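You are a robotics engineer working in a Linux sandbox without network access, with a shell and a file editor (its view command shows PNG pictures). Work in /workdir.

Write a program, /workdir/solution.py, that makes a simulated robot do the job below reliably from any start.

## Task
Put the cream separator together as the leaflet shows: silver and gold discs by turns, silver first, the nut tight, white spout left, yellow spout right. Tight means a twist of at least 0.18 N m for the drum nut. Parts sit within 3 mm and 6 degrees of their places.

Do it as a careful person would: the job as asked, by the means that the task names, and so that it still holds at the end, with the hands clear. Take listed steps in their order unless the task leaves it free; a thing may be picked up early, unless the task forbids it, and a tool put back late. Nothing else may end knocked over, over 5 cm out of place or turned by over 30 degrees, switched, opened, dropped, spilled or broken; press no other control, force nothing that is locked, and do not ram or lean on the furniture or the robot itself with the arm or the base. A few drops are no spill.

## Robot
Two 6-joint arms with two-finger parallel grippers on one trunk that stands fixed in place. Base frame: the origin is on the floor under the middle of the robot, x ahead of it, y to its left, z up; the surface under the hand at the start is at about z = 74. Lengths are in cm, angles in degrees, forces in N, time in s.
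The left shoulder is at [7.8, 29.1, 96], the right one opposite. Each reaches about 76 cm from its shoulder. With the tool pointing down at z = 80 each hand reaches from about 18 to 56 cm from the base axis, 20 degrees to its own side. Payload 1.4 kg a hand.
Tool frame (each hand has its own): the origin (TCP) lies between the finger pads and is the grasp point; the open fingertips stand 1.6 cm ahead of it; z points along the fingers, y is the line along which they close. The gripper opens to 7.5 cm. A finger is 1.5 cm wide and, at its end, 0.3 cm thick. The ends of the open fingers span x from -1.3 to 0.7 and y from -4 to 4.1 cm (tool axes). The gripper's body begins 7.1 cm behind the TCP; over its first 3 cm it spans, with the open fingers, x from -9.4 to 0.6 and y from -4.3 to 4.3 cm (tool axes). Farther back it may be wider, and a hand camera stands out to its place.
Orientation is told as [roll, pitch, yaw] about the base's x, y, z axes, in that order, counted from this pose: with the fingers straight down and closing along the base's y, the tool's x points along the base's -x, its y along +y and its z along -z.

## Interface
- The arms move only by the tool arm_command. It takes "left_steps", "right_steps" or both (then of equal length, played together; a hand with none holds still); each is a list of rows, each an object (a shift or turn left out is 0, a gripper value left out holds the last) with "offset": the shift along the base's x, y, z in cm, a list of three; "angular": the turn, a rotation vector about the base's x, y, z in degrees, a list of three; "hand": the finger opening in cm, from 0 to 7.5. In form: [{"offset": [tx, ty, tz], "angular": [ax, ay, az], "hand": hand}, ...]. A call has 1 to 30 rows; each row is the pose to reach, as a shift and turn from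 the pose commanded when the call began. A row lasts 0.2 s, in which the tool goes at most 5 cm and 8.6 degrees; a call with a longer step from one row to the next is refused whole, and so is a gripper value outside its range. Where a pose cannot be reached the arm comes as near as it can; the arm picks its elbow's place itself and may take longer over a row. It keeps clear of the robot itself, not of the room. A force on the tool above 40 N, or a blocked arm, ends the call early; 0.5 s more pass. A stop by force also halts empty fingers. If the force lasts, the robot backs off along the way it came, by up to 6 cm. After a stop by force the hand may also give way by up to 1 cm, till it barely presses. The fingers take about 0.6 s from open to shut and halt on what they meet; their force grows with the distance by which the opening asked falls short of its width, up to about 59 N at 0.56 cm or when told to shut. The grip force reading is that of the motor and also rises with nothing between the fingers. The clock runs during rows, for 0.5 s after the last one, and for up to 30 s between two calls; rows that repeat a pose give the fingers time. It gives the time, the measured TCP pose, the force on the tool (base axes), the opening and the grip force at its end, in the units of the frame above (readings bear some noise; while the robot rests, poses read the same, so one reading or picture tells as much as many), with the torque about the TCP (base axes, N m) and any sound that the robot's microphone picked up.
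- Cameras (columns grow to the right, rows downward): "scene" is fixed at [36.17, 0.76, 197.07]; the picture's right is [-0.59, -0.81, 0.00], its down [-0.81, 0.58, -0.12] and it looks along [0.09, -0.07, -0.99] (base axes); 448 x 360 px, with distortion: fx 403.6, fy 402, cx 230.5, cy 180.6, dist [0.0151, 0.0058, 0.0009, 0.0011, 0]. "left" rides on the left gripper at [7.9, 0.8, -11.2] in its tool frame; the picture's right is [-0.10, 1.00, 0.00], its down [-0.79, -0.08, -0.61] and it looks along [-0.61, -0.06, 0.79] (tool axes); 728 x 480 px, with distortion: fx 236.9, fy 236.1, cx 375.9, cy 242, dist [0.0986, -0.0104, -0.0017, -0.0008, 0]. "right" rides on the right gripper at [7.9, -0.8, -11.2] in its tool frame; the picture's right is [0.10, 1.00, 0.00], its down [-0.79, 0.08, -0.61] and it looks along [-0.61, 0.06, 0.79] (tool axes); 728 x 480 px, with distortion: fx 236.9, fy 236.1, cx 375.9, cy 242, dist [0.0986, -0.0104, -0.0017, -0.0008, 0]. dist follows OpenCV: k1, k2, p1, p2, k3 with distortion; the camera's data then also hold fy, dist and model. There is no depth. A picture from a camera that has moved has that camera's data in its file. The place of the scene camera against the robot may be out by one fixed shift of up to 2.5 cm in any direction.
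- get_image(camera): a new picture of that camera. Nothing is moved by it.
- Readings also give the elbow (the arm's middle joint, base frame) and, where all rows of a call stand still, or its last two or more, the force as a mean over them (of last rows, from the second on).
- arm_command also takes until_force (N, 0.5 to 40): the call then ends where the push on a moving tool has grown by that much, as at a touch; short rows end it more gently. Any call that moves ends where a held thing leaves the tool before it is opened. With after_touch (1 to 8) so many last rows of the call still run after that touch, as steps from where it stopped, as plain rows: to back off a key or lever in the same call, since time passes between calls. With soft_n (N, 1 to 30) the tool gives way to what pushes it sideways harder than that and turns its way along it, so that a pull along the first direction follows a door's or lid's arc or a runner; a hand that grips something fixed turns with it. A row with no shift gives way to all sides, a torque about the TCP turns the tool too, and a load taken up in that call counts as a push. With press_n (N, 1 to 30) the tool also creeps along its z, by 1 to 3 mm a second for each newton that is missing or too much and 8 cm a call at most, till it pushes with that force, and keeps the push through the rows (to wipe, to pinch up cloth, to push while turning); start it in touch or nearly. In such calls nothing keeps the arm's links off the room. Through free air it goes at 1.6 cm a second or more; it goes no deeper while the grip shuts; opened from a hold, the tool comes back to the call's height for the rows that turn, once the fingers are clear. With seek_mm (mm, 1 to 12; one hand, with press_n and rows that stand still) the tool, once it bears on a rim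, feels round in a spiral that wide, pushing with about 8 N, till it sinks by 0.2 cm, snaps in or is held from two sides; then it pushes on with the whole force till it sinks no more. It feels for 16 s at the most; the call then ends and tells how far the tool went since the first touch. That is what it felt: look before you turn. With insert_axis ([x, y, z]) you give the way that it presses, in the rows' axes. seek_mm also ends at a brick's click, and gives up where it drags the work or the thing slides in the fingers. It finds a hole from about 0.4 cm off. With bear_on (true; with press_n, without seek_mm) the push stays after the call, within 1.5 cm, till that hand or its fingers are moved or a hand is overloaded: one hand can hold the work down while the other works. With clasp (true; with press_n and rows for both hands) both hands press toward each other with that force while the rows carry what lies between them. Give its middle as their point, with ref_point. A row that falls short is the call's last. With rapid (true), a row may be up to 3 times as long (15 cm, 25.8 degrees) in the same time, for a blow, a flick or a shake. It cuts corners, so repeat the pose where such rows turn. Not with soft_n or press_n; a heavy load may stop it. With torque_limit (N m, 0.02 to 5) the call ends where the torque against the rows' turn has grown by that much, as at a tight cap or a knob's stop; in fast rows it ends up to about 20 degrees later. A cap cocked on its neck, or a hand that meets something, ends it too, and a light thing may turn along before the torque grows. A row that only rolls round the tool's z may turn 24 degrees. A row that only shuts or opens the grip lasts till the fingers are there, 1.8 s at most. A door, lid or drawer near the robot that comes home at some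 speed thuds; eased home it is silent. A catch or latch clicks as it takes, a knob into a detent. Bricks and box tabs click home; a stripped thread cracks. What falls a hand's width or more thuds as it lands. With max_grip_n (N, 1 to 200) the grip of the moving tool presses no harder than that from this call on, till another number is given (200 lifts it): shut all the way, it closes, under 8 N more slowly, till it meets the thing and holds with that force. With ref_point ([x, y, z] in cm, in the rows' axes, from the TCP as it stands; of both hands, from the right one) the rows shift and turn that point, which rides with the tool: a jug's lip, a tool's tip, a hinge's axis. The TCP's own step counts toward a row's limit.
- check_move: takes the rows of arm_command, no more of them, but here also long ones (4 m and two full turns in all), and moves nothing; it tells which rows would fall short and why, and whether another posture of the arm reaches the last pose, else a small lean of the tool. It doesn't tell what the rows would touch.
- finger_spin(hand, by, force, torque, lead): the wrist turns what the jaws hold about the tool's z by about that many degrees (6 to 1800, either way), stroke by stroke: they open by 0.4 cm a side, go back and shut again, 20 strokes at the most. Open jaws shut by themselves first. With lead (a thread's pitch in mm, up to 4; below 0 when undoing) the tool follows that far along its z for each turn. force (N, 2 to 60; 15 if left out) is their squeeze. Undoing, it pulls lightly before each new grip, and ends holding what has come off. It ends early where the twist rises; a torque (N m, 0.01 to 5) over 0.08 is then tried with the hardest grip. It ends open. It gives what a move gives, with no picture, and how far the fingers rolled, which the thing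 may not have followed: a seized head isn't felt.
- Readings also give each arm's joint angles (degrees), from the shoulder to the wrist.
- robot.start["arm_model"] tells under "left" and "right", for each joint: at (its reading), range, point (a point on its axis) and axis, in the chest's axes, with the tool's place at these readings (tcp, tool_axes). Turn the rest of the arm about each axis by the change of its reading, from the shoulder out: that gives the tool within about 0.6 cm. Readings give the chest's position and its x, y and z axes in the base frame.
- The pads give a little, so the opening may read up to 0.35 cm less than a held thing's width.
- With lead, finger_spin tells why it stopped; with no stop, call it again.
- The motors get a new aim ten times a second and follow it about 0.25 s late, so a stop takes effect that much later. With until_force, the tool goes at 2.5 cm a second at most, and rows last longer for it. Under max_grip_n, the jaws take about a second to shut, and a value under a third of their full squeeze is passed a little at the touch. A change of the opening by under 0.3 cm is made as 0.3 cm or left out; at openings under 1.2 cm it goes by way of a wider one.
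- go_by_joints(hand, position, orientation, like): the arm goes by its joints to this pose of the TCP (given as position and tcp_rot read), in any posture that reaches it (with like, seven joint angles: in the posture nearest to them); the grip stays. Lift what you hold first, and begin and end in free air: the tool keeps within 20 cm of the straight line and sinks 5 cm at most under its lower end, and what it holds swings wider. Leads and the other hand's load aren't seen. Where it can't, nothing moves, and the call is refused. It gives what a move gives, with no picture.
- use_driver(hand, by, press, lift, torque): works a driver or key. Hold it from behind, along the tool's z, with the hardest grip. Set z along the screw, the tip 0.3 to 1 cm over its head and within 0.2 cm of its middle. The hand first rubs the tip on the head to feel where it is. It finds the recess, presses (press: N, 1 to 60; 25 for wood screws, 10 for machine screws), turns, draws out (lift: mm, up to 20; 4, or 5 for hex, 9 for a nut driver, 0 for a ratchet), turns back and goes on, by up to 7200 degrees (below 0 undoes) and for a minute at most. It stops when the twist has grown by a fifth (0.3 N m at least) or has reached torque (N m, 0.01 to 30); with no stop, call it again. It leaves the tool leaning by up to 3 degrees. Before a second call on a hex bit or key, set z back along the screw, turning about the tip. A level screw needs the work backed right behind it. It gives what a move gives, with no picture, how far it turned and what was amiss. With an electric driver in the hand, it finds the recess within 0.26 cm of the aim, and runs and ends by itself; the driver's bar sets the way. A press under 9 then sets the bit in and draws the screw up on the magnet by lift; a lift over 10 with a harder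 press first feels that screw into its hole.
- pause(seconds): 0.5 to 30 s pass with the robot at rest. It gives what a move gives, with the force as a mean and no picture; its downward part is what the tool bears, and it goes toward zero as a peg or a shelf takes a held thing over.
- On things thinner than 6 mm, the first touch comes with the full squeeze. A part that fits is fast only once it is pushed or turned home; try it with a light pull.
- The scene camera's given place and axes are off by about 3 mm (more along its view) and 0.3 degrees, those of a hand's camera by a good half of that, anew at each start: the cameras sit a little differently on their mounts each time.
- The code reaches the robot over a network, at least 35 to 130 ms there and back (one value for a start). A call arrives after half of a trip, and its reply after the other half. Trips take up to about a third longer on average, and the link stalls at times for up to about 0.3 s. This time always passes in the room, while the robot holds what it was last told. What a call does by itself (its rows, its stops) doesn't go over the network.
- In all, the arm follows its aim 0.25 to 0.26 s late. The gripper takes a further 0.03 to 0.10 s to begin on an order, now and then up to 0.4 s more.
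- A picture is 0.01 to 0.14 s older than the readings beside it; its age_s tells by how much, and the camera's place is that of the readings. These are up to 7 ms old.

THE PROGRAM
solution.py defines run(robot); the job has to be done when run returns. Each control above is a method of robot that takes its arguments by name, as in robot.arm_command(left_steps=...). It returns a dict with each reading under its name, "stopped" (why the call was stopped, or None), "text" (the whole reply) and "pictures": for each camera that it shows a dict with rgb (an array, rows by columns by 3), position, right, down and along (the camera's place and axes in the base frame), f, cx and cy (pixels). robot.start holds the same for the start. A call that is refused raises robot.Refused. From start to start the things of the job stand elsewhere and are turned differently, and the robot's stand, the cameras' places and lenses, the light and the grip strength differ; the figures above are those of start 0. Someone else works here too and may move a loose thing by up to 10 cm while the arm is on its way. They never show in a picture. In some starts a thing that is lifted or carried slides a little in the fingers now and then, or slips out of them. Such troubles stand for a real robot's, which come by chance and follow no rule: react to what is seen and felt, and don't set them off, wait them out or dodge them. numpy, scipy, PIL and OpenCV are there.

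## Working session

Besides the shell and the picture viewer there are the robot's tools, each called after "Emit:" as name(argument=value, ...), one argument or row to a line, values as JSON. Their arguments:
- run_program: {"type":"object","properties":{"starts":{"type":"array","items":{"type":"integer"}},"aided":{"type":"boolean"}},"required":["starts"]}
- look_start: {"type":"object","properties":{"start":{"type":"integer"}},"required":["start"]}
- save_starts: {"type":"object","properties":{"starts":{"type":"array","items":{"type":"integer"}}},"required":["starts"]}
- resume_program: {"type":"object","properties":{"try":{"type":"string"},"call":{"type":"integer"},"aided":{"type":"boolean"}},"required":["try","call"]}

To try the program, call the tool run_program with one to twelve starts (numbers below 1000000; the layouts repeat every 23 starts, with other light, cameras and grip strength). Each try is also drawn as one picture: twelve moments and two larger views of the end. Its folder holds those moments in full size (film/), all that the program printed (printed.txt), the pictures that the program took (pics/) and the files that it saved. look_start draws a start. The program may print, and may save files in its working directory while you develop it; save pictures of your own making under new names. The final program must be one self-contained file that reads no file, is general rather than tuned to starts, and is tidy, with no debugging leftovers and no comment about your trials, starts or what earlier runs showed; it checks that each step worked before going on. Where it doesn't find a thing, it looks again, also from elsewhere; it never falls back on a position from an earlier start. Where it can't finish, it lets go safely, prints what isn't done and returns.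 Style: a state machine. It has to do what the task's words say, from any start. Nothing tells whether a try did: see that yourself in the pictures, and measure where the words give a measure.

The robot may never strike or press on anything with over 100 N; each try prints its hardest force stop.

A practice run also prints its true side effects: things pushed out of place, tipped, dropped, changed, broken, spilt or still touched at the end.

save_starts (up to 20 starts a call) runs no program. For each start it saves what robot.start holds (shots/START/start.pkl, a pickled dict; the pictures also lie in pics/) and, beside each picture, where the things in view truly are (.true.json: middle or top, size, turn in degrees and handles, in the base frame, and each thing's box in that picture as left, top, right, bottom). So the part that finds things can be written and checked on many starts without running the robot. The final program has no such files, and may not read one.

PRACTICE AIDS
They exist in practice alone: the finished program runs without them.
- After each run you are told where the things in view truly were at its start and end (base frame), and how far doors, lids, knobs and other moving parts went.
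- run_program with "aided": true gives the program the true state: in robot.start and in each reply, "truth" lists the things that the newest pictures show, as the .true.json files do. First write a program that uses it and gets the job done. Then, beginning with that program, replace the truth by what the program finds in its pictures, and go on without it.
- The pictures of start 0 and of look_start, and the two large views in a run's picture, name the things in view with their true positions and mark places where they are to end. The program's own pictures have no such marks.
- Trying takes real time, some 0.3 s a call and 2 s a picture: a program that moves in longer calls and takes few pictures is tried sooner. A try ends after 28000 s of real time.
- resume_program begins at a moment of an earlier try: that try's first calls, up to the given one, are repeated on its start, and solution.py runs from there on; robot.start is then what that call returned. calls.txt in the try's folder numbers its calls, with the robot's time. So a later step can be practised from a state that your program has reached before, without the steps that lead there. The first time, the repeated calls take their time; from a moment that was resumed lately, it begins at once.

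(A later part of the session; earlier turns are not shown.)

```bash
cd /workdir; cat src/20_parts.py src/30_arm.py
```

```text
# ---------------------------------------------------------------- the parts

TABLE, TRAY, TALLEST = 74.0, 74.8, 86.0     # heights of the table, of the boards on it, and of the tallest loose part
WORK_AREA = ((26.0, 82.0), (-72.0, 62.0))

# Colours are ranges of log(red / green), log(blue / green) and log(brightness).
SILVER = ((-0.25, 0.18), (-0.3, 0.25), (-1.1, 2))
GREY = ((-0.3, 0.35), (-0.5, 0.35), (-2.6, 2))
GOLD = ((0.0, 0.55), (-9, -0.7), (-2, 2))
BRASS = ((0.0, 0.65), (-9, -0.5), (-2.2, 2))
BLUE = ((-9, -0.25), (0.2, 9), (-2.2, 2))
GREEN = ((-9, -0.12), (-0.9, 0.05), (-2.2, 2))
RED = ((0.6, 9), (-9, 0.2), (-1.4, 2))
MAROON = ((0.5, 9), (-9, 0.2), (-3.5, -0.7))
BLACK = ((-0.6, 0.6), (-1.5, 0.6), (-9, -1.3))


def spout(top):
    """The lines and the rod of a level trough that points along x."""
    lines = [((5.9, y, top), (13.4, y, top), 1.0) for y in (-1.1, -0.85, 0.85, 1.1)]
    lines += [((5.9, y, top - 1.6), (13.4, y, top - 1.6), 0.3) for y in (-1.1, 1.1)]
    return dict(lines=lines, rods=[((7.0, 0, top - 0.8), (12.8, 0, top - 0.8), 1.3, 0)])


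def label_lines():
    """The border of the label on the stand, which faces away from the crank."""
    low, high = ([r * level(180 + a) + z * UP for a in np.linspace(-34.5, 34.5, 7)] for r, z in ((5.07, 3.85), (4.82, 6.4)))
    border = low + high[::-1] + low[:1]
    return [(a, b, 2.0 if a[2] != b[2] else 0.5) for a, b in zip(border, border[1:])]


def foot_marks():
    return [(spin(a) @ (2.55, y, 0.97), spin(a) @ (3.35, y, 0.97), 2.0) for a in (0, 90, 180, 270) for y in (-0.1, 0.1)]


DISC = [(0.84, 1.4, .7), (1.2, 1.4, 0), (2.6, 0, 0), (2.8, 0, 1), (2.8, 0.24, .5), (1.28, 1.7, 1), (0.84, 1.7, 1)]
SHAPES = {
    "stand": Shape([(0, 0, 0), (7.5, 0.15, .7), (7.5, 0.97, .7), (7.0, 1.5, .5), (5.24, 1.5, .2), (4.64, 8.05, .1), (5.38, 9.2, .3),
                    (5.38, 11.52, .7), (5.2, 11.8, .3), (5.0, 11.8, 1), (5.0, 9.95, .2), (0, 9.95, 0)], MAROON, label_lines(),
                   [((4.9, 0, 6), (8.4, 0, 6), 0.55, 1), ((8.6, 0, 6), (8.6, -6.3, 6), 0.55, 0.5),
                    ((9.0, -6.3, 6), (13.4, -6.3, 6), 1.1, 1)]),
    "foot": Shape([(0, 0, 0), (3.42, 0.1, .5), (3.42, 0.97, 1), (2.46, 0.97, .7), (1.28, 2.13, .5), (0.81, 2.13, .3),
                   (0.81, 8.0, .5), (0.61, 8.15, 0), (0.61, 9.5, .3), (0.48, 9.7, 1), (0, 9.7, 0)], GREY, foot_marks(), period=90.0),
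    "silver": Shape(DISC, SILVER),
    "gold": Shape(DISC, GOLD),
    "neck": Shape([(0.82, 1.4, 0), (1.1, 1.3, 0), (2.6, 0, 0), (2.86, 0.03, 1), (1.25, 1.5, .3), (1.25, 2.8, 1), (0.82, 2.8, 1)], BLUE),
    "hood": Shape([(0.84, 6.2, 0), (3.05, 4.3, 0), (3.05, 0, 0), (3.29, 0, .5), (3.29, 4.5, 1), (1.79, 6.0, .5),
                   (1.79, 7.2, 1), (0.84, 7.2, 1)], GREY),
    "nut": Shape([(0.62, 0, 0), (1.48, 0, .5), (1.48, 1.4, 1), (0.62, 1.4, 1)], BRASS),
    "white": Shape([(3.69, 0.8, .7), (5.55, 0.8, 0), (5.55, 0, 0), (5.85, 0, 1), (5.85, 5.6, 1), (5.57, 5.6, 1),
                    (5.57, 1.1, .3), (4.0, 1.1, 0), (4.0, 2.6, .7), (3.69, 2.6, .7)], GREY, **spout(2.3)),
    "yellow": Shape([(2.48, 0.7, .7), (5.1, 0.7, 0), (5.1, 0, 0), (5.45, 0, 0), (5.45, 0.7, 0), (5.85, 0.7, 1), (5.85, 4.6, 1),
                     (5.63, 4.6, 1), (5.63, 0.95, .3), (2.48, 0.95, 1)], GOLD, **spout(2.4)),
    "chamber": Shape([(0, 0.7, 0), (5.1, 0.7, 0), (5.1, 0, 0), (5.45, 0, 0), (5.45, 0.7, 0), (5.85, 0.7, 1), (5.85, 4.0, 1),
                      (5.6, 4.0, 1), (5.6, 0.96, .3), (3.12, 0.96, .2), (3.12, 1.77, .7), (2.92, 1.77, .7), (2.92, 0.96, .3),
                      (0, 0.96, 0)], GREEN),
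    "float": Shape([(0, 0, 0), (2.62, 0.12, 1), (2.62, 0.99, .7), (2.46, 1.26, .5), (0.81, 1.26, .2), (0.81, 2.53, .4),
                    (0.63, 2.75, .5), (0, 2.75, 0)], RED),
    "bowl": Shape([(0, 0.7, 0), (5.1, 0.7, 0), (5.1, 0, 0), (5.45, 0, 0), (5.45, 0.7, 0), (5.8, 0.7, .3), (7.99, 4.0, .7),
                   (7.99, 8.5, 1), (7.69, 8.5, 1), (7.69, 4.0, .5), (5.53, 1.0, .3), (1.2, 1.0, 0), (1.2, 3.41, 1), (0.87, 3.41, 1),
                   (0.87, 1.0, 0), (0, 1.0, 0)], GREY),
    "plug": Shape([(0, 0, 0), (0.58, 0.02, 3), (0.58, 8.97, 0), (1.19, 8.97, 1), (1.19, 10.6, .3), (1.0, 10.8, 1), (0, 10.8, 0)], BLACK),
}
COUNTS = dict.fromkeys(SHAPES, 1) | {"silver": 5, "gold": 4}
REST = dict.fromkeys(SHAPES, TRAY) | {"stand": TABLE, "silver": TRAY + 1.3, "gold": TRAY + 1.3}
SIDES = {"foot": 107.0, "hood": 90.0, "plug": 86.0}     # the lean of the parts that can come to lie on their side
HEADS = ("hood",)                                       # those that can be righted from their head, by way of their side
WEIGHTS = {"foot": 1.6, "hood": 1.7, "white": 0.9, "yellow": 0.9, "chamber": 0.9, "bowl": 3.4}    # N
PEG = Shape([(0, -1.3, 0), (0.8, -1.3, 0), (0.8, 1.6, 0), (0, 1.6, 0)])
BOARD = Shape([(0, 0, 0), (15, 0, 0), (15, TRAY - TABLE, 0), (0, TRAY - TABLE, 0)])
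SPOUT_ROOM = Shape([(0, 0, 0), (0.01, 0, 0), (0, 0.01, 0)], rods=[((7, 0, 1.55), (13, 0, 1.55), 2.4, 0)])    # a spout, with a margin
HOLDERS = {"silver": PEG, "gold": PEG, "plug": Shape([(0, -0.3, 0), (1.4, -0.3, 0), (1.4, 1.8, 0), (0, 1.8, 0)])}

# How a part is pinched: the pinch's distance from the axis, the height of the fingertips, the height at which the
# fingers are centred on it, the width between the pads, the opening on the way there, and the squeeze.
Pinch = namedtuple("Pinch", "offset tip level width opening force")
PINCHES = {
    "stand": Pinch(5.19, 10.35, 11.7, 0.45, 3.0, 200),
    "foot": Pinch(0, 5.0, 6.5, 1.6, 4.5, 200),
    "silver": Pinch(0, -0.6, 0.2, 5.6, 7.5, 25),
    "gold": Pinch(0, -0.6, 0.2, 5.6, 7.5, 25),
    "neck": Pinch(0, 1.7, 2.5, 2.45, 5.0, 30),
    "hood": Pinch(0, 1.8, 3.2, 6.6, 7.5, 40),
    "nut": Pinch(0, 0.35, 1.0, 2.95, 4.8, 40),
    "white": Pinch(5.71, 3.4, 5.4, 0.35, 2.4, 200),
    "yellow": Pinch(5.74, 2.4, 4.4, 0.35, 2.6, 200),
    "chamber": Pinch(5.74, 1.9, 3.9, 0.35, 2.6, 200),
    "float": Pinch(0, 1.5, 2.2, 1.6, 4.0, 30),
    "bowl": Pinch(7.85, 5.6, 8.2, 0.35, 3.0, 200),
    "plug": Pinch(0, 8.8, 9.9, 2.4, 5.0, 200),
}

# The leaflet's steps. Heights are over the table: where the part sits, and below which it is threaded on or in. The bases
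# are the parts that it is lined up with. The turn is from the crank's direction. A part may be let go a drop over its
# seat, or twisted clockwise before it is let go. One with play in its seat is centred by eye. It has to look right from
# so many places. The hand may lean by so much, or the camera would see too little. The posture is upright unless given.
Step = namedtuple("Step", "kind seat entry bases turn drop twist play looks tilt posture",
                  defaults=((), None, 0, 0, False, 1, 75, Pose()))
STEPS = [Step("foot", 10.0, 11.8, ("stand",), turn=0, tilt=45)]
STEPS += [Step(("silver", "gold")[i % 2], 11.05 + 0.4 * i, 19.7, ("stand", "foot"), drop=1.2) for i in range(9)]
STEPS += [Step("neck", 14.65, 19.7, ("stand", "foot")),
          Step("hood", 11.0, 19.7, ("stand", "foot", "neck"), tilt=45),
          Step("nut", 19.2, 19.7, ("hood", "foot"), twist=50),
          Step("white", 11.0, 19.7, ("stand", "hood", "nut"), turn=90, play=True, looks=2),
          Step("yellow", 15.9, 19.7, ("stand", "hood", "nut", "white"), turn=-90, play=True, looks=2),
          Step("chamber", 19.8, 20.5, ("stand", "white", "yellow"), play=True),
          Step("float", 20.8, 23.8, ("yellow", "chamber"), play=True, tilt=35),
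          Step("bowl", 23.1, 23.8, ("white", "yellow", "chamber"), play=True, tilt=35),
          Step("plug", 24.05, 28.0, ("bowl",), drop=0.15, looks=2, tilt=65)]
RINGS = ("white", "yellow", "chamber", "bowl")      # they sit on one another, and their plays add up
NUT_SEAT = 18.2         # where the nut is when it is screwed down
NUT_TORQUE = 0.38       # N m beyond what the wrist reads while the nut turns freely


# ---------------------------------------------------------------- the arms

STIFFNESS = np.degrees([5, 5, 5, 0.5, 0.27, 0.17])    # N m per radian
PLAY = np.radians([0.03, 0.25, 0.14, 0.5, 0.46, 0.5])    # how far friction keeps each joint behind its command ...
GRIND = np.radians([0, 0, 0, 0.15, 0.1, 0])              # ... and how much farther for each N m that it bears
SAG = np.radians([0, 0, 0, 0.2, 0.3, 0])                 # how far it gives for each N m of the arm's own weight
MARGINS = np.radians([[5, 5], [5, 5], [44, 5], [3, 3], [12, 12], [4, 4]])
BORNE = np.array([[10], [8], [5], [8]]) * (np.arange(6) <= [[1], [2], [3], [5]])    # N of each link that each joint bears
DRIFT = np.radians(1.0)     # how far a joint's error can follow the posture in one row
FINGER_LINES = [[(0.49, 4.12, 1.53), (0.54, 4.53, -1.02), (0.54, 5.69, -3.82)],
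                [(-0.56, 3.81, 1.63), (-2.17, 3.89, 0.24), (-3.76, 4.06, -1.12)]]
FINGERS = Shape([(0, 0, 0), (0.01, 0, 0), (0, 0.01, 0)], lines=[
    (np.multiply(a, (1, side, 1)), np.multiply(b, (1, side, 1)), 1.0)
    for line in FINGER_LINES for a, b in zip(line, line[1:]) for side in (-1, 1)])
# Balls (x, z, radius) that make up a finger, and (x, y, z, radius) for the rest of the hand, in tool axes.
FINGER_BALLS = np.array([(0.55, 1.45, .15), (-0.3, 1.45, .15), (0.5, 0.5, .25), (-1.3, 0.5, .25), (0.3, -0.7, .4), (-1.3, -0.7, .4),
                         (-2.7, -0.8, .4), (0, -2.2, .65), (-2, -2.2, .65), (-4.1, -2.3, .65), (-0.3, -4, 1), (-2.4, -4, 1),
                         (-4.5, -4, 1), (-6.6, -4.3, 1), (-0.5, -6, 1.2), (-3, -6, 1.2), (-5.6, -6, 1.2), (-8.4, -5.4, 1.2)])
HAND_BALLS = np.array([(x, y, -8.6, 1.7) for x in (-1, -4.4, -7.8) for y in (-3.3, 0, 3.3)]
                      + [(-4.4, 0, -12, 3.3), (-4.4, 0, -16.7, 3.6), (1.5, 0, -12.2, 0.9), (4, 0, -12.2, 0.9),
                         (6.2, 0, -12.2, 1.1), (8.6, 0, -12.1, 2.3)])


def placed(balls, pose):
    return np.c_[pose(balls[:, :3]), balls[:, 3]]


def jacobian(tool, points, axes):
    """The tool's shift and turn per turn of each joint."""
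    return np.vstack([np.cross(axes, tool.p - points).T, axes.T])


def turn_between(a, b, axis):
    """The angle about an axis from one vector to another."""
    return np.arctan2(axis @ cross(a, b), a @ b - (a @ axis) * (b @ axis))


class Arm:
    """One arm: its kinematics, how the true hand differs from the readings, and its motions."""

    def __init__(self, robot, hand):
        self.robot, self.hand = robot, hand
        self.side = 1 if hand == "left" else -1
        start, model = robot.start, robot.start["arm_model"][hand]
        chest = Pose(start["chest position"], squared_up(start["chest axes"]))
        used = [i for i, (low, high) in enumerate(model["range"]) if high > low]
        self.home = np.radians(model["at"])[used]
        self.limits = np.radians(model["range"])[used] + MARGINS * [1, -1]
        self.points = chest(np.array(model["point"])[used])
        self.axes = unit(np.array(model["axis"])[used]) @ chest.R.T
        self.home_tool = chest * Pose(model["tcp"], squared_up(model["tool_axes"]))
        self.wrist = self.points[5] + self.axes[5] * ((self.points[4] - self.points[5]) @ self.axes[5])
        self.offsets, self.flex, self.shift = np.zeros(6), np.zeros(6), np.zeros(3)
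        self.q = self.sent = self.joints(self.read_pose(start))
        self.adrift = False     # whether the commanded pose is in doubt
        self.opening, self.squeeze = start[hand + "_grip_width"], 0.0
        self.force, self.torque = np.zeros(3), np.zeros(3)
        self.lens = View(start["pictures"][hand], hand, 7.5)
        self.mount = self.read_pose(start).inverse() * self.lens.pose
        self.lens.pose = Pose()
        self.load = self.hold = None    # the thing in the hand, and its pose in tool axes

    # ---- kinematics

    def chain(self, q):
        """The tool's pose, and each joint's point and axis, at some joint angles."""
        moved, points, axes = Pose(), [], []
        for point, axis, angle in zip(self.points, self.axes, q - self.home):
            points.append(moved(point))
            axes.append(moved.R @ axis)
            R = turn(axis * angle)
            moved = moved * Pose(point - R @ point, R)
        return moved * self.home_tool, np.array(points), np.array(axes)

    def joints(self, pose):
        """The joint angles that give a tool pose, or None beyond the arm's length."""
        (p1, p2, p3, p4, _, _), (a1, a2, _, _, a5, a6) = self.points, self.axes
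        motion = pose * self.home_tool.inverse()
        d1 = turn_between(self.wrist - p1, motion(self.wrist) - p1, a1)
        back = turn(-a1 * d1)
        R = back @ motion.R
        sense = np.sign(a2 @ cross(a5, a6))
        d5 = np.arcsin(np.clip(sense * a2 @ R @ a6, -1, 1)) - np.arcsin(sense * a2 @ a6)
        pitch = turn_between(turn(a5 * d5) @ a6, R @ a6, a2)
        d6 = turn_between(a5, (turn(a2 * pitch) @ turn(a5 * d5)).T @ R @ a5, a6)
        reach = back @ (motion(self.wrist) - p1) + p1 - turn(a2 * pitch) @ (self.wrist - p4) - p2
        upper, fore = p3 - p2, p4 - p3
        bend = (reach @ reach - upper @ upper - fore @ fore) / (2 * np.sqrt((upper @ upper) * (fore @ fore)))
        if abs(bend) > 1:
            return None
        bent = turn_between(upper, fore, a2)
        d3 = np.sign(bent) * np.arccos(bend) - bent
        d2 = turn_between(upper + turn(a2 * d3) @ fore, reach, a2)
        return wrap(self.home + [d1, d2, d3, pitch - d2 - d3, d5, d6], 2 * np.pi)

    @staticmethod
    def weight_torques(tool, points, axes):
        """About how hard the arm's own weight turns each joint (N m)."""
        centres = np.array([(points[1] + points[2]) / 2, (points[2] + points[3]) / 2, points[4], tool((-4.4, 0, -9))])
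        levers = centres[:, None] - points
        return (BORNE * (levers[..., 0] * axes[:, 1] - levers[..., 1] * axes[:, 0])).sum(0) / 100

    def errors(self, q):
        """How far the joints truly are from some readings: by their zeros, their flex and a shift of the tool."""
        chain = self.chain(q)
        return self.offsets + self.flex * self.weight_torques(*chain) + np.linalg.solve(jacobian(*chain), np.r_[self.shift, 0, 0, 0])

    def true_chain(self, q):
        return self.chain(q + self.errors(q))

    def pose_at(self, q):
        return self.true_chain(q)[0]

    @property
    def pose(self):
        return self.pose_at(self.q)

    def solve(self, pose, slack=0.0):
        """The readings at which the tool truly has a pose, or None if it can't get there."""
        true = q = self.joints(pose)
        for _ in range(8):
            if true is None or self.room(q) < -20:
                return None
            q, last = true - self.errors(np.clip(q, *(self.limits + [-0.05, 0.05]).T)), q
            if abs(q - last).max() < 0.002:
                break
        return q if self.room(q) > -slack else None

    def room(self, q):
        """Degrees to the nearest joint limit."""
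        return np.degrees(min((q - self.limits[:, 0]).min(), (self.limits[:, 1] - q).min()))

    def outward(self, point):
        return heading(np.asarray(point) - self.points[0])

    def balls(self, q, opening=None, loaded=True):
        """Centres and radii of balls that cover the fingers, the hand, the forearm and the load."""
        tool, points, _ = self.true_chain(q)
        x, z, r = FINGER_BALLS.T
        half = (self.opening if opening is None else opening) / 2
        hand = [np.c_[x, side * (half + r), z, r] for side in (-1, 1)] + [HAND_BALLS + [0, 0, 0, 0.5]]
        if loaded and self.load:
            hand.append(placed(self.load.shape.balls, self.hold))
        links = np.vstack([np.linspace(points[2], points[3], 5), points[4]])
        return np.vstack([placed(np.vstack(hand), tool), np.c_[links, np.full(6, 4.0)]])

    # ---- motion

    def read_pose(self, reply):
        R = Rotation.from_euler("xyz", reply[self.hand + "_tcp_rot"], degrees=True).as_matrix()
        return Pose(reply[self.hand + "_position"], R @ TOOL_DOWN)

    def read(self, reply):
        """Takes in a reply. Returns why its call ended short, or None."""
        self.q = self.joints(self.read_pose(reply))
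        self.opening, self.squeeze = reply[self.hand + "_grip_width"], reply[self.hand + "_gripper_force"]
        self.force, self.torque = np.array(reply[self.hand + "_ft_force"]), np.array(reply[self.hand + "_torque"])
        stopped = reply.get("stopped") or next((key for key in reply if "out of reach" in key), None)
        if stopped:
            self.sent, self.adrift = self.q, True
        return stopped

    def take_up(self):
        """In free air: commands the pose outright. Rows count from the last command, and their small errors add up."""
        pose = self.chain(self.sent)[0]
        angles = Rotation.from_matrix(pose.R @ TOOL_DOWN).as_euler("xyz", degrees=True)
        with suppress(self.robot.Refused):
            reply = self.robot.go_by_joints(hand=self.hand, position=pose.p.tolist(), orientation=angles.tolist(),
                                            like=np.insert(np.degrees(self.sent), 2, 0).tolist())
            self.adrift = False
            self.read(reply)

    def send(self, path, opening=None, hold=0, **options):
        """Plays a path of commanded joint angles. Returns why it was stopped, or None."""
        path = list(path) + [path[-1]] * hold
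        for first in range(0, len(path), 30):
            origin, rows = self.chain(self.sent)[0], []
            for q in path[first:first + 30]:
                pose = self.chain(q)[0]
                rows.append({"offset": (pose.p - origin.p).tolist(), "angular": np.degrees(turn_vector(pose.R @ origin.R.T)).tolist()})
                if opening is not None:
                    rows[-1]["hand"] = float(opening)
            reply = self.robot.arm_command(**{self.hand + "_steps": rows}, **options)
            self.sent = path[first:first + 30][-1]
            if stopped := self.read(reply):
                return stopped
        return None

    def steps(self, a, b, stride):
        """Joint angles from a (left out) to b, so close that the tool goes a stride (cm) at most in each step."""
        samples = np.linspace(a, b, 2 + int(abs(b - a).max() / 0.15))
        poses, drift = [self.chain(q)[0] for q in samples], abs(np.diff([self.errors(q) for q in samples], axis=0)).max()
        longest = max(max(np.linalg.norm(p.p - o.p), np.degrees(np.linalg.norm(turn_vector(p.R @ o.R.T))) / 2)
                      for p, o in zip(poses, poses[1:]))
        return list(np.linspace(a, b, int(np.ceil((len(poses) - 1) * max(longest / stride, drift / DRIFT) + 1e-6)) + 1)[1:])

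    def follow(self, goals, stride=3.0, pull=np.zeros(6), **options):
        """Goes through some readings. The commands lead by each joint's friction, and by its give under the load and
        under a pull (N and N cm)."""
        path, at = [self.sent], self.q
        for goal in goals:
            tool, points, axes = self.chain(goal)
            torques, own = pull @ jacobian(tool, points, axes) / 100, self.weight_torques(tool, points, axes)
            if self.load:
                torques += np.cross(axes, (tool * self.hold)(self.load.shape.middle) - points)[:, 2] * WEIGHTS.get(self.load.kind, 0) / 100
            friction = (PLAY + GRIND * abs(torques - own)) * np.clip((goal - at) / np.radians(0.15), -1, 1)
            lead = friction + torques / STIFFNESS - SAG * own
            for q in self.steps(at, goal, stride):
                path += self.steps(path[-1], q + lead, 4.0)
            at = goal
        return self.send(path[1:], **options)

    def line(self, pose, start=None):
        """Readings along the straight way to a pose."""
        start = start or self.pose
        size = max(np.linalg.norm(pose.p - start.p) / 2.5, np.degrees(np.linalg.norm(turn_vector(pose.R @ start.R.T))) / 8)
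        goals = [self.solve(start.toward(pose, share), 2.5) for share in np.linspace(0, 1, int(size) + 2)[1:]]
        if any(q is None for q in goals):
            raise NoWay(f"the {self.hand} arm can't reach {np.round(pose.p, 1)}")
        return goals

    def glide(self, pose, stride=1.0, **options):
        return self.follow(self.line(pose), stride, **options)

    def move(self, pose, stride=1.0, **options):
        """Goes straight to a pose, where nothing ought to stop it."""
        stopped = self.glide(pose, stride, **options)
        if stopped:
            raise Trouble(f"the {self.hand} arm was stopped: {stopped}")

    def settle(self, pose, tolerance=0.15, point=(0, 0, 0)):
        """Goes to a pose in free air, and again until a point in tool axes has got there."""
        for _ in range(3):
            self.move(pose, hold=1)
            if np.linalg.norm((self.pose(point) - pose(point)) * [1, 1, 0.5]) < tolerance:
                return

    def seek(self):
        """Presses down and feels round for a hole. Returns how far the tool sank after it first touched."""
        reply = self.robot.arm_command(**{self.hand + "_steps": [{}, {}]}, press_n=6, seek_mm=5, insert_axis=[0, 0, -1])
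        self.read(reply)
        self.sent, self.adrift = self.q, True
        return -reply.get(f"the {self.hand} tool went since the first touch", (0, 0, 0))[2]

    def holds(self):
        """Whether the fingers still press on the load."""
        return self.load is not None and self.squeeze > 4 and self.opening > max(0.1, 0.3 * PINCHES[self.load.kind].width)

    def grip(self, opening, force=200):
        """Opens or shuts the fingers; where a push from the side halts them, they get another go."""
        for _ in range(3):
            if not self.send([self.sent], opening, hold=1, max_grip_n=force):
                return

    def look(self):
        """A picture, with the camera placed as well as the arm knows it."""
        view = View(self.robot.get_image(camera=self.hand)["pictures"][self.hand], self.hand, self.opening)
        view.arm, view.q, view.pose = self, self.q, self.pose * self.mount
        return view

    def find_fingers(self, views):
        """Sets the camera's place on the hand from the open fingers in some pictures."""
        blend = copy.copy(views[0])
        rows = zip(*(view.tone for view in views))
        blend.tone = np.array([np.percentile(np.minimum(row, 0.6 * FINE), 70, axis=0).astype(np.int16) for row in rows])
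        blend.free, blend.pose = np.ones_like(blend.free), self.mount
        fit = Fit(blend, [(FINGERS, Pose())], Pose(), spread(0.25, 0.25, 0.05, 0.05), turned=True, blurs=(4, 3, 2, 1.3, 1, 1))
        if fit.match > 0.5:
            self.mount = fit.pose.inverse() * self.mount
        return fit
```

```bash
cd /workdir; cat src/40_survey.py
```

```text
# ---------------------------------------------------------------- finding the parts, and calibrating the arms on them

SHOWN = 0.44    # the share of a part's outline that the pictures have to show


class Thing:
    """A part and where it is believed to be."""

    def __init__(self, kind, pose):
        self.kind, self.shape, self.pose = kind, SHAPES[kind], pose
        self.home = Pose(pose.p) if pose.p.any() and pose.axis[2] > 0.998 else None     # where it stood upright at first
        self.sightings = []
        self.failures = []          # the tool's axes in the grips that came to nothing

    @property
    def body(self):
        return self.shape, self.pose

    @property
    def toppled(self):
        return self.pose.axis[2] < 0.6

    @property
    def upturned(self):
        return self.pose.axis[2] < -0.8

    @property
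    def lowest(self):
        """The height of its lowest point."""
        return self.pose.p[2] - self.shape.laid(self.pose.R).p[2]

    @property
    def lies_flat(self):
        """Whether it is a disc that is off its peg, so that the fingertips can't get under its rim."""
        return PINCHES[self.kind].tip < 0 and self.pose.p[2] < TRAY + 0.6

    @property
    def pinch(self):
        return PINCHES[self.kind]._replace(tip=0.25, level=0.35) if self.lies_flat else PINCHES[self.kind]

    def overlaps(self, shape, pose):
        """Whether another body would stand in the same place."""
        return np.linalg.norm((pose(shape.middle) - self.pose(self.shape.middle))[:2]) < 0.8 * (shape.radius + self.shape.radius)


class Sighting:
    """A part's pose as one picture shows it, kept in the camera's frame."""

    def __init__(self, kind, fit):
        self.kind, self.view = kind, fit.view
        self.local = fit.view.pose.inverse() * fit.pose
        axes = np.kron(np.eye(2), fit.view.pose.R)
        self.information = axes.T @ fit.information @ axes
        self.worth = (fit.match - 0.35) * np.sqrt(fit.weight)

    @property
    def pose(self):
        return self.view.pose * self.local


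def hiders_of(view, pose, things):
    """The bodies that may stand between the camera and a place."""
    sight = pose.p - view.pose.p
    near = []
    for thing in things:
        to = thing.pose(thing.shape.middle) - view.pose.p
        nearest = to - sight * np.clip(to @ sight / (sight @ sight), 0, 1)
        if np.linalg.norm(nearest) < thing.shape.extent + 6:
            near.append(thing.body)
    return near


def convincing(fit, shape, least=0.45, beyond_doubt=1.0):
    colour = fit.view.share(shape.colour, fit.pose(shape.skin(60)))[0]
    return fit.match > least and fit.weight > 12 and fit.shown > 0.4 and (colour > 0.3 or fit.match > beyond_doubt)


def in_sight(view, shape, pose):
    near = np.linalg.norm(pose(shape.middle) - view.pose.p) < 32 + 4 * shape.radius
    return near and view.sees(view.project(pose(shape.landmarks))).mean() > 0.4


def detect(view, kind):
    """Sightings of one kind of part by its colour, in a picture whose place is only roughly known."""
    shape, found = SHAPES[kind], []
    for guess in colour_peaks(view, shape, Pose(UP * REST[kind]), WORK_AREA, COUNTS[kind] + 2):
        guess, score = align(view, shape, guess, 0.7 + 0.15 * shape.radius, 2.5)
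        if score > 0.1:
            fit = max((Fit(view, [(shape, Pose())], guess, spread(1.5, 1.5, 6), blurs=blurs) for blurs in (BLURS, WIDE_BLURS[1:])),
                      key=lambda f: f.match)
            if convincing(fit, shape) and abs(fit.pose.p[2] - REST[kind]) < 3.5:
                found.append(Sighting(kind, fit))
    return found


def gather(sightings, reach):
    """Groups sightings into things; of those that claim one place or exceed their number, the best seen stay."""
    groups, things = [], []
    for s in sorted(sightings, key=lambda s: -s.worth):
        near = [t for t in groups if t.kind == s.kind and np.linalg.norm(t.pose.p - s.pose.p) < reach]
        if not near:
            near = [Thing(s.kind, s.pose)]
            groups += near
        if all(other.view is not s.view for other in near[0].sightings):
            near[0].sightings.append(s)
    for t in sorted(groups, key=lambda t: -sum(s.worth for s in t.sightings)):
        if sum(o.kind == t.kind for o in things) < COUNTS[t.kind] and not any(o.overlaps(*t.body) for o in things):
            things.append(t)
    return things


def confirm(views, thing, others):
    """Fits a thing in each picture that ought to show it, and keeps the sightings. Returns how well they do, from 0 to 1."""
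    others = [t for t in others if t is not thing]
    fits = [Fit(view, [(thing.shape, Pose())], thing.pose, spread(0.5, 0.5, 2, 2), hiders_of(view, thing.pose, others))
            for view in views if in_sight(view, *thing.body)]
    thing.sightings = [Sighting(thing.kind, fit) for fit in fits if convincing(fit, thing.shape, 0.4)]
    return np.mean([fit.match for fit in fits if fit.shown > 0.4]) if len(thing.sightings) > 1 else 0.0


def outline_peaks(views, shape, rests, known, area, step=0.3, tile=20):
    """The free places in an area where the outline of a body resting in one of some ways shows best in all pictures, best first."""
    xs, ys = (np.arange(low + step * tile / 2, high + step * tile / 2, step * tile) for low, high in area)
    shifts = np.c_[(np.indices((tile, tile)).reshape(2, -1).T - (tile - 1) / 2) * step, np.zeros(tile * tile)]
    score = np.zeros((len(rests), len(xs), tile, len(ys), tile), np.float32)
    for (i, x), (j, y) in itertools.product(enumerate(xs), enumerate(ys)):
        middle = Pose((x, y, rests[0].p[2]))
        near = [(view, hiders_of(view, middle, known)) for view in views if in_sight(view, shape, rests[0].shifted((x, y, 0)))]
        for k, rest in enumerate(rests if len(near) > 1 else ()):
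            scores = [shift_scores(view, shape, rest.shifted((x, y, 0)), shifts, hiders) for view, hiders in near]
            score[k, i, :, j] = np.divide(*sum(scores)).reshape(tile, tile) * len(scores) / (len(scores) + 1)
    score = score.reshape(len(rests), len(xs) * tile, -1)
    best = score.max(0)
    peaks = np.argwhere((best == cv2.dilate(best, np.ones((11, 11), np.uint8))) & (best > 0.07))
    for i, j in sorted(peaks, key=lambda peak: -best[tuple(peak)]):
        pose = rests[score[:, i, j].argmax()].shifted(shifts[0] + (xs[0] + step * i, ys[0] + step * j, 0))
        shares = [view.share(shape.colour, pose(shape.skin(60)))[0] for view in views if in_sight(view, shape, pose)]
        if len(shares) > 1 and np.mean(shares) > 0.25 and not any(t.overlaps(shape, pose) for t in known):
            yield pose


def fit_all(views, kind, guess, others):
    """A thing near a guess as all pictures show it; it may lean, as on the edge of a board."""
    shape = SHAPES[kind]
    first, *more = [view for view in views if in_sight(view, shape, guess)]
    hiders = [t.body for t in others if np.linalg.norm(t.pose.p - guess.p) < 12 + t.shape.extent]
    leans = [guess.turned(turn(0.2 * level(a)), guess(shape.middle / 3)) for a in range(0, 360, 60)]
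    fits = [Fit(first, [(shape, Pose())], guess, spread(1, 0.7, 12, 12), hiders, blurs=WIDE_BLURS[1:], more=more)]
    if fits[0].match < 0.55:
        fits += [Fit(first, [(shape, Pose())], lean, spread(1, 0.7, 12, 12), hiders, blurs=WIDE_BLURS[3:], more=more) for lean in leans]
    return Thing(kind, max(fits, key=lambda fit: fit.match).pose)


def find(views, kind, known, ways, area=WORK_AREA):
    """The parts of one kind that are missing among known things, as far as some well placed pictures show them.

    The ways in which they may rest are groups of poses, which are tried one after the other."""
    wanted, found = COUNTS[kind] - sum(t.kind == kind for t in known), []
    for rests in ways:
        if len(found) < wanted:
            guesses = itertools.islice(outline_peaks(views, SHAPES[kind], rests, known + found, area), wanted + min(len(rests), 4))
            things = [fit_all(views, kind, guess, known) for guess in guesses]
            for score, thing in sorted(((confirm(views, t, known), t) for t in things), key=lambda pair: -pair[0]):
                if score > SHOWN and len(found) < wanted and not any(t.overlaps(*thing.body) for t in known + found):
                    found.append(thing)
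    return found


# How far each may be off: the joints' zeros, their flex, the arm's base, and the camera's place and turn on the hand.
ARM_DOUBT = np.r_[np.radians([0.4, 0.7, 0.9, 3, 1.5, 2]), np.radians([1e-3, 0.1, 0.15, 0.4, 1e-3, 1e-3]), [1.5] * 3,
                  [0.03] * 3, np.radians([0.2] * 3)]
TIP_DOUBT = 0.5
VIEW_DOUBT = np.r_[[0.06] * 3, np.radians([0.12] * 3)]


def error_slopes(arm, q, of_camera):
    """The true pose of the camera or of the tool, and its shift and turn per error of the arm."""
    tool, points, axes = arm.true_chain(q)
    pose = tool * arm.mount if of_camera else tool
    by_joint = jacobian(pose, points, axes)
    return pose, np.hstack([by_joint, by_joint * arm.weight_torques(*arm.chain(q)), np.eye(6)[:, :3], of_camera * np.kron(np.eye(2), tool.R)])


def calibrate(arms, views, things, rounds=6):
    """Finds the arms' errors and the things' poses with which all sightings agree."""
    n = len(ARM_DOUBT)
    first_view, first_thing = n * len(arms), n * len(arms) + 6 * len(views)
    columns_of = {arm: n * i + np.arange(n) for i, arm in enumerate(arms)}
    columns_of |= {item: first_view + 6 * i + np.arange(6) for i, item in enumerate(views + things)}
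    prior = np.r_[np.tile(ARM_DOUBT, len(arms)), np.tile(VIEW_DOUBT, len(views)), np.full(6 * len(things), 10)] ** -2.0
    x, mounts = np.zeros(len(prior)), {arm: arm.mount for arm in arms}
    for arm in arms:
        x[columns_of[arm][:15]] = np.r_[arm.offsets, arm.flex, arm.shift]

    def add(columns, slope, weight, miss):
        H[np.ix_(columns, columns)] += slope.T @ weight @ slope
        pull[columns] -= slope.T @ weight @ miss

    for step in range(rounds + 1):
        H, pull, slopes = np.diag(prior), -prior * x, {}
        for arm in arms:
            arm.offsets, arm.flex, arm.shift, shift, twist = np.split(x[columns_of[arm]], [6, 12, 15, 18])
            arm.mount = Pose(mounts[arm].p + shift, turn(twist) @ mounts[arm].R)
            usual = np.mean([view.q for view in views if view.arm is arm], 0)
            tool, slope = error_slopes(arm, usual, False)
            add(columns_of[arm], slope[:3], np.eye(3) / TIP_DOUBT ** 2, tool.p - arm.chain(usual)[0].p)
        for view in views:
            camera, slope = error_slopes(view.arm, view.q, True)
            own = x[columns_of[view]]
            view.pose, slopes[view] = Pose(camera.p + own[:3], turn(own[3:]) @ camera.R), np.hstack([slope, np.eye(6)])
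        if step == rounds:
            return
        for thing in things:
            off = np.r_[0, 0, thing.pose.p[2] - REST[thing.kind], cross(UP, thing.pose.axis)]
            strange = (off[2] / 0.15) ** 2 + (off[3:] @ off[3:]) / np.radians(1.5) ** 2
            firm = np.r_[0, 0, 0.06 ** -2, [np.radians(0.5) ** -2] * 3] / (1 + strange * step / 3) ** 2
            add(columns_of[thing], np.eye(6), np.diag(firm), off)
            for s in thing.sightings:
                seen, axes = s.pose, np.kron(np.eye(2), s.view.pose.R)
                weight = axes @ s.information @ axes.T
                miss = np.r_[thing.pose.p - seen.p, cross(seen.axis, thing.pose.axis)]
                add(np.r_[columns_of[s.view.arm], columns_of[s.view], columns_of[thing]],
                    np.hstack([-lever(seen.p - s.view.pose.p) @ slopes[s.view], np.eye(6)]),
                    weight / (1 + miss @ weight @ miss / (12 if step else 3000)), miss)
        change = np.linalg.solve(H, pull)
        x[:first_thing] += change[:first_thing]
        for thing in things:
            d = change[columns_of[thing]]
            thing.pose = Pose(thing.pose.p + d[:3], turn(d[3:]) @ thing.pose.R)


def refit(view, thing, others, doubt, reach=0.0, turned=False):
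    """A known thing fitted anew in a picture, or None where the picture doesn't show it."""
    if not in_sight(view, *thing.body):
        return None
    hiders = hiders_of(view, thing.pose, [t for t in others if t is not thing])
    guesses = [thing.pose] + ([align(view, thing.shape, thing.pose, reach, reach, hiders)[0]] if reach else [])
    if turned:
        fit = best_fit(view, thing.shape, [pose for guess in guesses for pose in turned_about(thing.shape, guess)], doubt, hiders)
    else:
        fit = max((Fit(view, [(thing.shape, Pose())], guess, doubt, hiders) for guess in guesses), key=lambda f: f.match)
    return fit if convincing(fit, thing.shape, 0.4, 0.6) else None


def held_pose(view, thing, others):
    """The pose of the part in the hand, or None. It may have swung about the pinch or slid in it; if it is hidden, it stays."""
    shape, tool, hiders = thing.shape, view.arm.pose, hiders_of(view, thing.pose, others)
    pinch = tool(0.7 * UP)

    def swung(angle, axis=tool.R[:, 1]):
        return thing.pose.turned(turn(axis * np.radians(angle)), pinch)

    guesses = turned_about(shape, thing.pose) + [swung(angle) for angle in (-8, -4, 4, 8) if shape.extent > 4]
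    guesses += [swung(angle, thing.pose.axis) for angle in (-6, -3, 3, 6) if PINCHES[thing.kind].offset and not shape.lines]
    doubt = lever(thing.pose.p - pinch) @ spread(0.12, 0.3, 4, 4) @ lever(thing.pose.p - pinch).T
    fit = best_fit(view, shape, guesses, doubt, hiders, WIDE_BLURS[3:], thing.pose)
    if fit.shown < 0.4:
        return thing.pose
    if fit.match < 0.6:
        guesses = [align(view, shape, swung(angle), 1.5, 0.5, hiders)[0] for angle in (0, -15, 15, -30, 30, -45, 45)]
        slid = best_fit(view, shape, guesses, spread(0.4, 0.4, 10, 10), hiders, WIDE_BLURS[1:])
        fit = slid if slid.match > max(fit.match + 0.08, 0.42) else fit
    note('  held m %.2f w %.0f shown %.2f' % (fit.match, fit.weight, fit.shown), level=1)
    return fit.pose if convincing(fit, shape, 0.33, 0.6) else None


def standing(kind):
    """The ways in which a part may stand, the likeliest first."""
    return [[Pose(UP * height)] for height in sorted({REST[kind], TRAY, TABLE}, reverse=kind != "stand")]


def lying(kind):
    """The ways in which a part may lie on its side."""
    rests = [SHAPES[kind].laid(turn(np.radians(SIDES[kind]) * level(angle))) for angle in range(0, 360, 10) if kind in SIDES]
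    return [[rest.shifted(UP * height) for height in (TRAY, TABLE) for rest in rests]] * bool(rests)


def on_its_head(kind):
    """The ways in which a part may stand upside down."""
    rest = SHAPES[kind].laid(turn(np.pi * level(0)))
    return [[rest.shifted(UP * height) for height in (TRAY, TABLE)]] * (kind in HEADS)


def fuse(fits):
    """The pose on which the fits in several pictures agree."""
    first = fits[0].pose
    weights = [np.linalg.inv(fit.doubt + spread(0.1, 0.1, 0.2, 0.2)) for fit in fits]
    offs = [np.r_[fit.pose.p - first.p, turn_vector(fit.pose.R @ first.R.T)] for fit in fits]
    step = np.linalg.solve(sum(weights), sum(w @ off for w, off in zip(weights, offs)))
    return Pose(first.p + step[:3], turn(step[3:]) @ first.R)


def ring_shifts(sights, stand, rings):
    """How far each ring is beside where it is believed to be on the stand, in the stand's axes.

    Each sight is a picture, from a side of its own, with about the pose that the stand has in it."""
    first_ring = 6 * len(sights)
    H = block_diag(*[np.linalg.inv(spread(0.5, 0.5, 0.5, 1))] * len(sights), np.eye(2 * len(rings)) / 0.15 ** 2)
    pull, doubt = np.zeros(len(H)), spread(0.2, 0.1, 0.7, 2)
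    for v, (view, axis) in enumerate(sights):
        bodies = [(t.shape, axis * stand.pose.inverse() * t.pose) for t in [stand] + rings]
        for i, (shape, pose) in enumerate(bodies):
            fit = Fit(view, [(shape, Pose())], pose, doubt, bodies[:i] + bodies[i + 1:])
            off = np.r_[fit.pose.p - pose.p, turn_vector(fit.pose.R @ pose.R.T)]
            slope = np.zeros((6, len(H)))
            slope[:, 6 * v:6 * v + 6] = lever(pose.p - axis.p)
            if i:
                slope[:3, first_ring + 2 * i - 2:first_ring + 2 * i] = axis.R[:, :2]
            depth = 0.15 * np.r_[unit(pose.p - view.pose.p), 0, 0, 0]
            share = np.linalg.inv(np.eye(6) + fit.information @ (np.outer(depth, depth) + spread(0.02, 0.05, 0.1)))
            H += slope.T @ share @ fit.information @ slope
            pull += slope.T @ share @ np.linalg.solve(fit.doubt, off)
    return np.c_[np.linalg.solve(H, pull)[first_ring:].reshape(-1, 2), np.zeros(len(rings))]


def find_turn(views, thing, others):
    """Turns a thing about its axis to where its spout, crank or marks show. Returns how clear that is."""
    turns = np.arange(0, thing.shape.period, 3.0)
    scores = sum(turn_scores(view, thing.shape, pose, turns, hiders_of(view, pose, [t for t in others if t is not thing]))
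                 for view, pose in views)
    best = turns[scores.argmax()]
    thing.pose = thing.pose * Pose(R=spin(best))
    return scores.max() - scores[abs(wrap(turns - best, thing.shape.period)) > 15].max()


def work_out(arms, views):
    """All parts that some pictures show; the arms are calibrated on the way, first on the parts of a plain colour."""
    sightings = [s for view in views for kind in ("gold", "silver", "neck", "yellow", "chamber", "float", "stand") for s in detect(view, kind)]
    for reach in (4.0, 2.0):
        things = gather(sightings, reach)
        calibrate(arms, views, things)
    for last in (False, True):
        things = [t for t in things if confirm(views, t, things) > SHOWN]
        calibrate(arms, views, things, 4)
        for kind in sorted(SHAPES, key=lambda kind: -SHAPES[kind].radius):
            things += find(views, kind, things, standing(kind)[:3 if last else 1])
        calibrate(arms, views, things, 4)
    for thing in things:
        if thing.shape.lines:
            find_turn([(s.view, Pose(s.pose.p, thing.pose.R)) for s in thing.sightings], thing, things)
    return [Thing(thing.kind, thing.pose) for thing in things]
```

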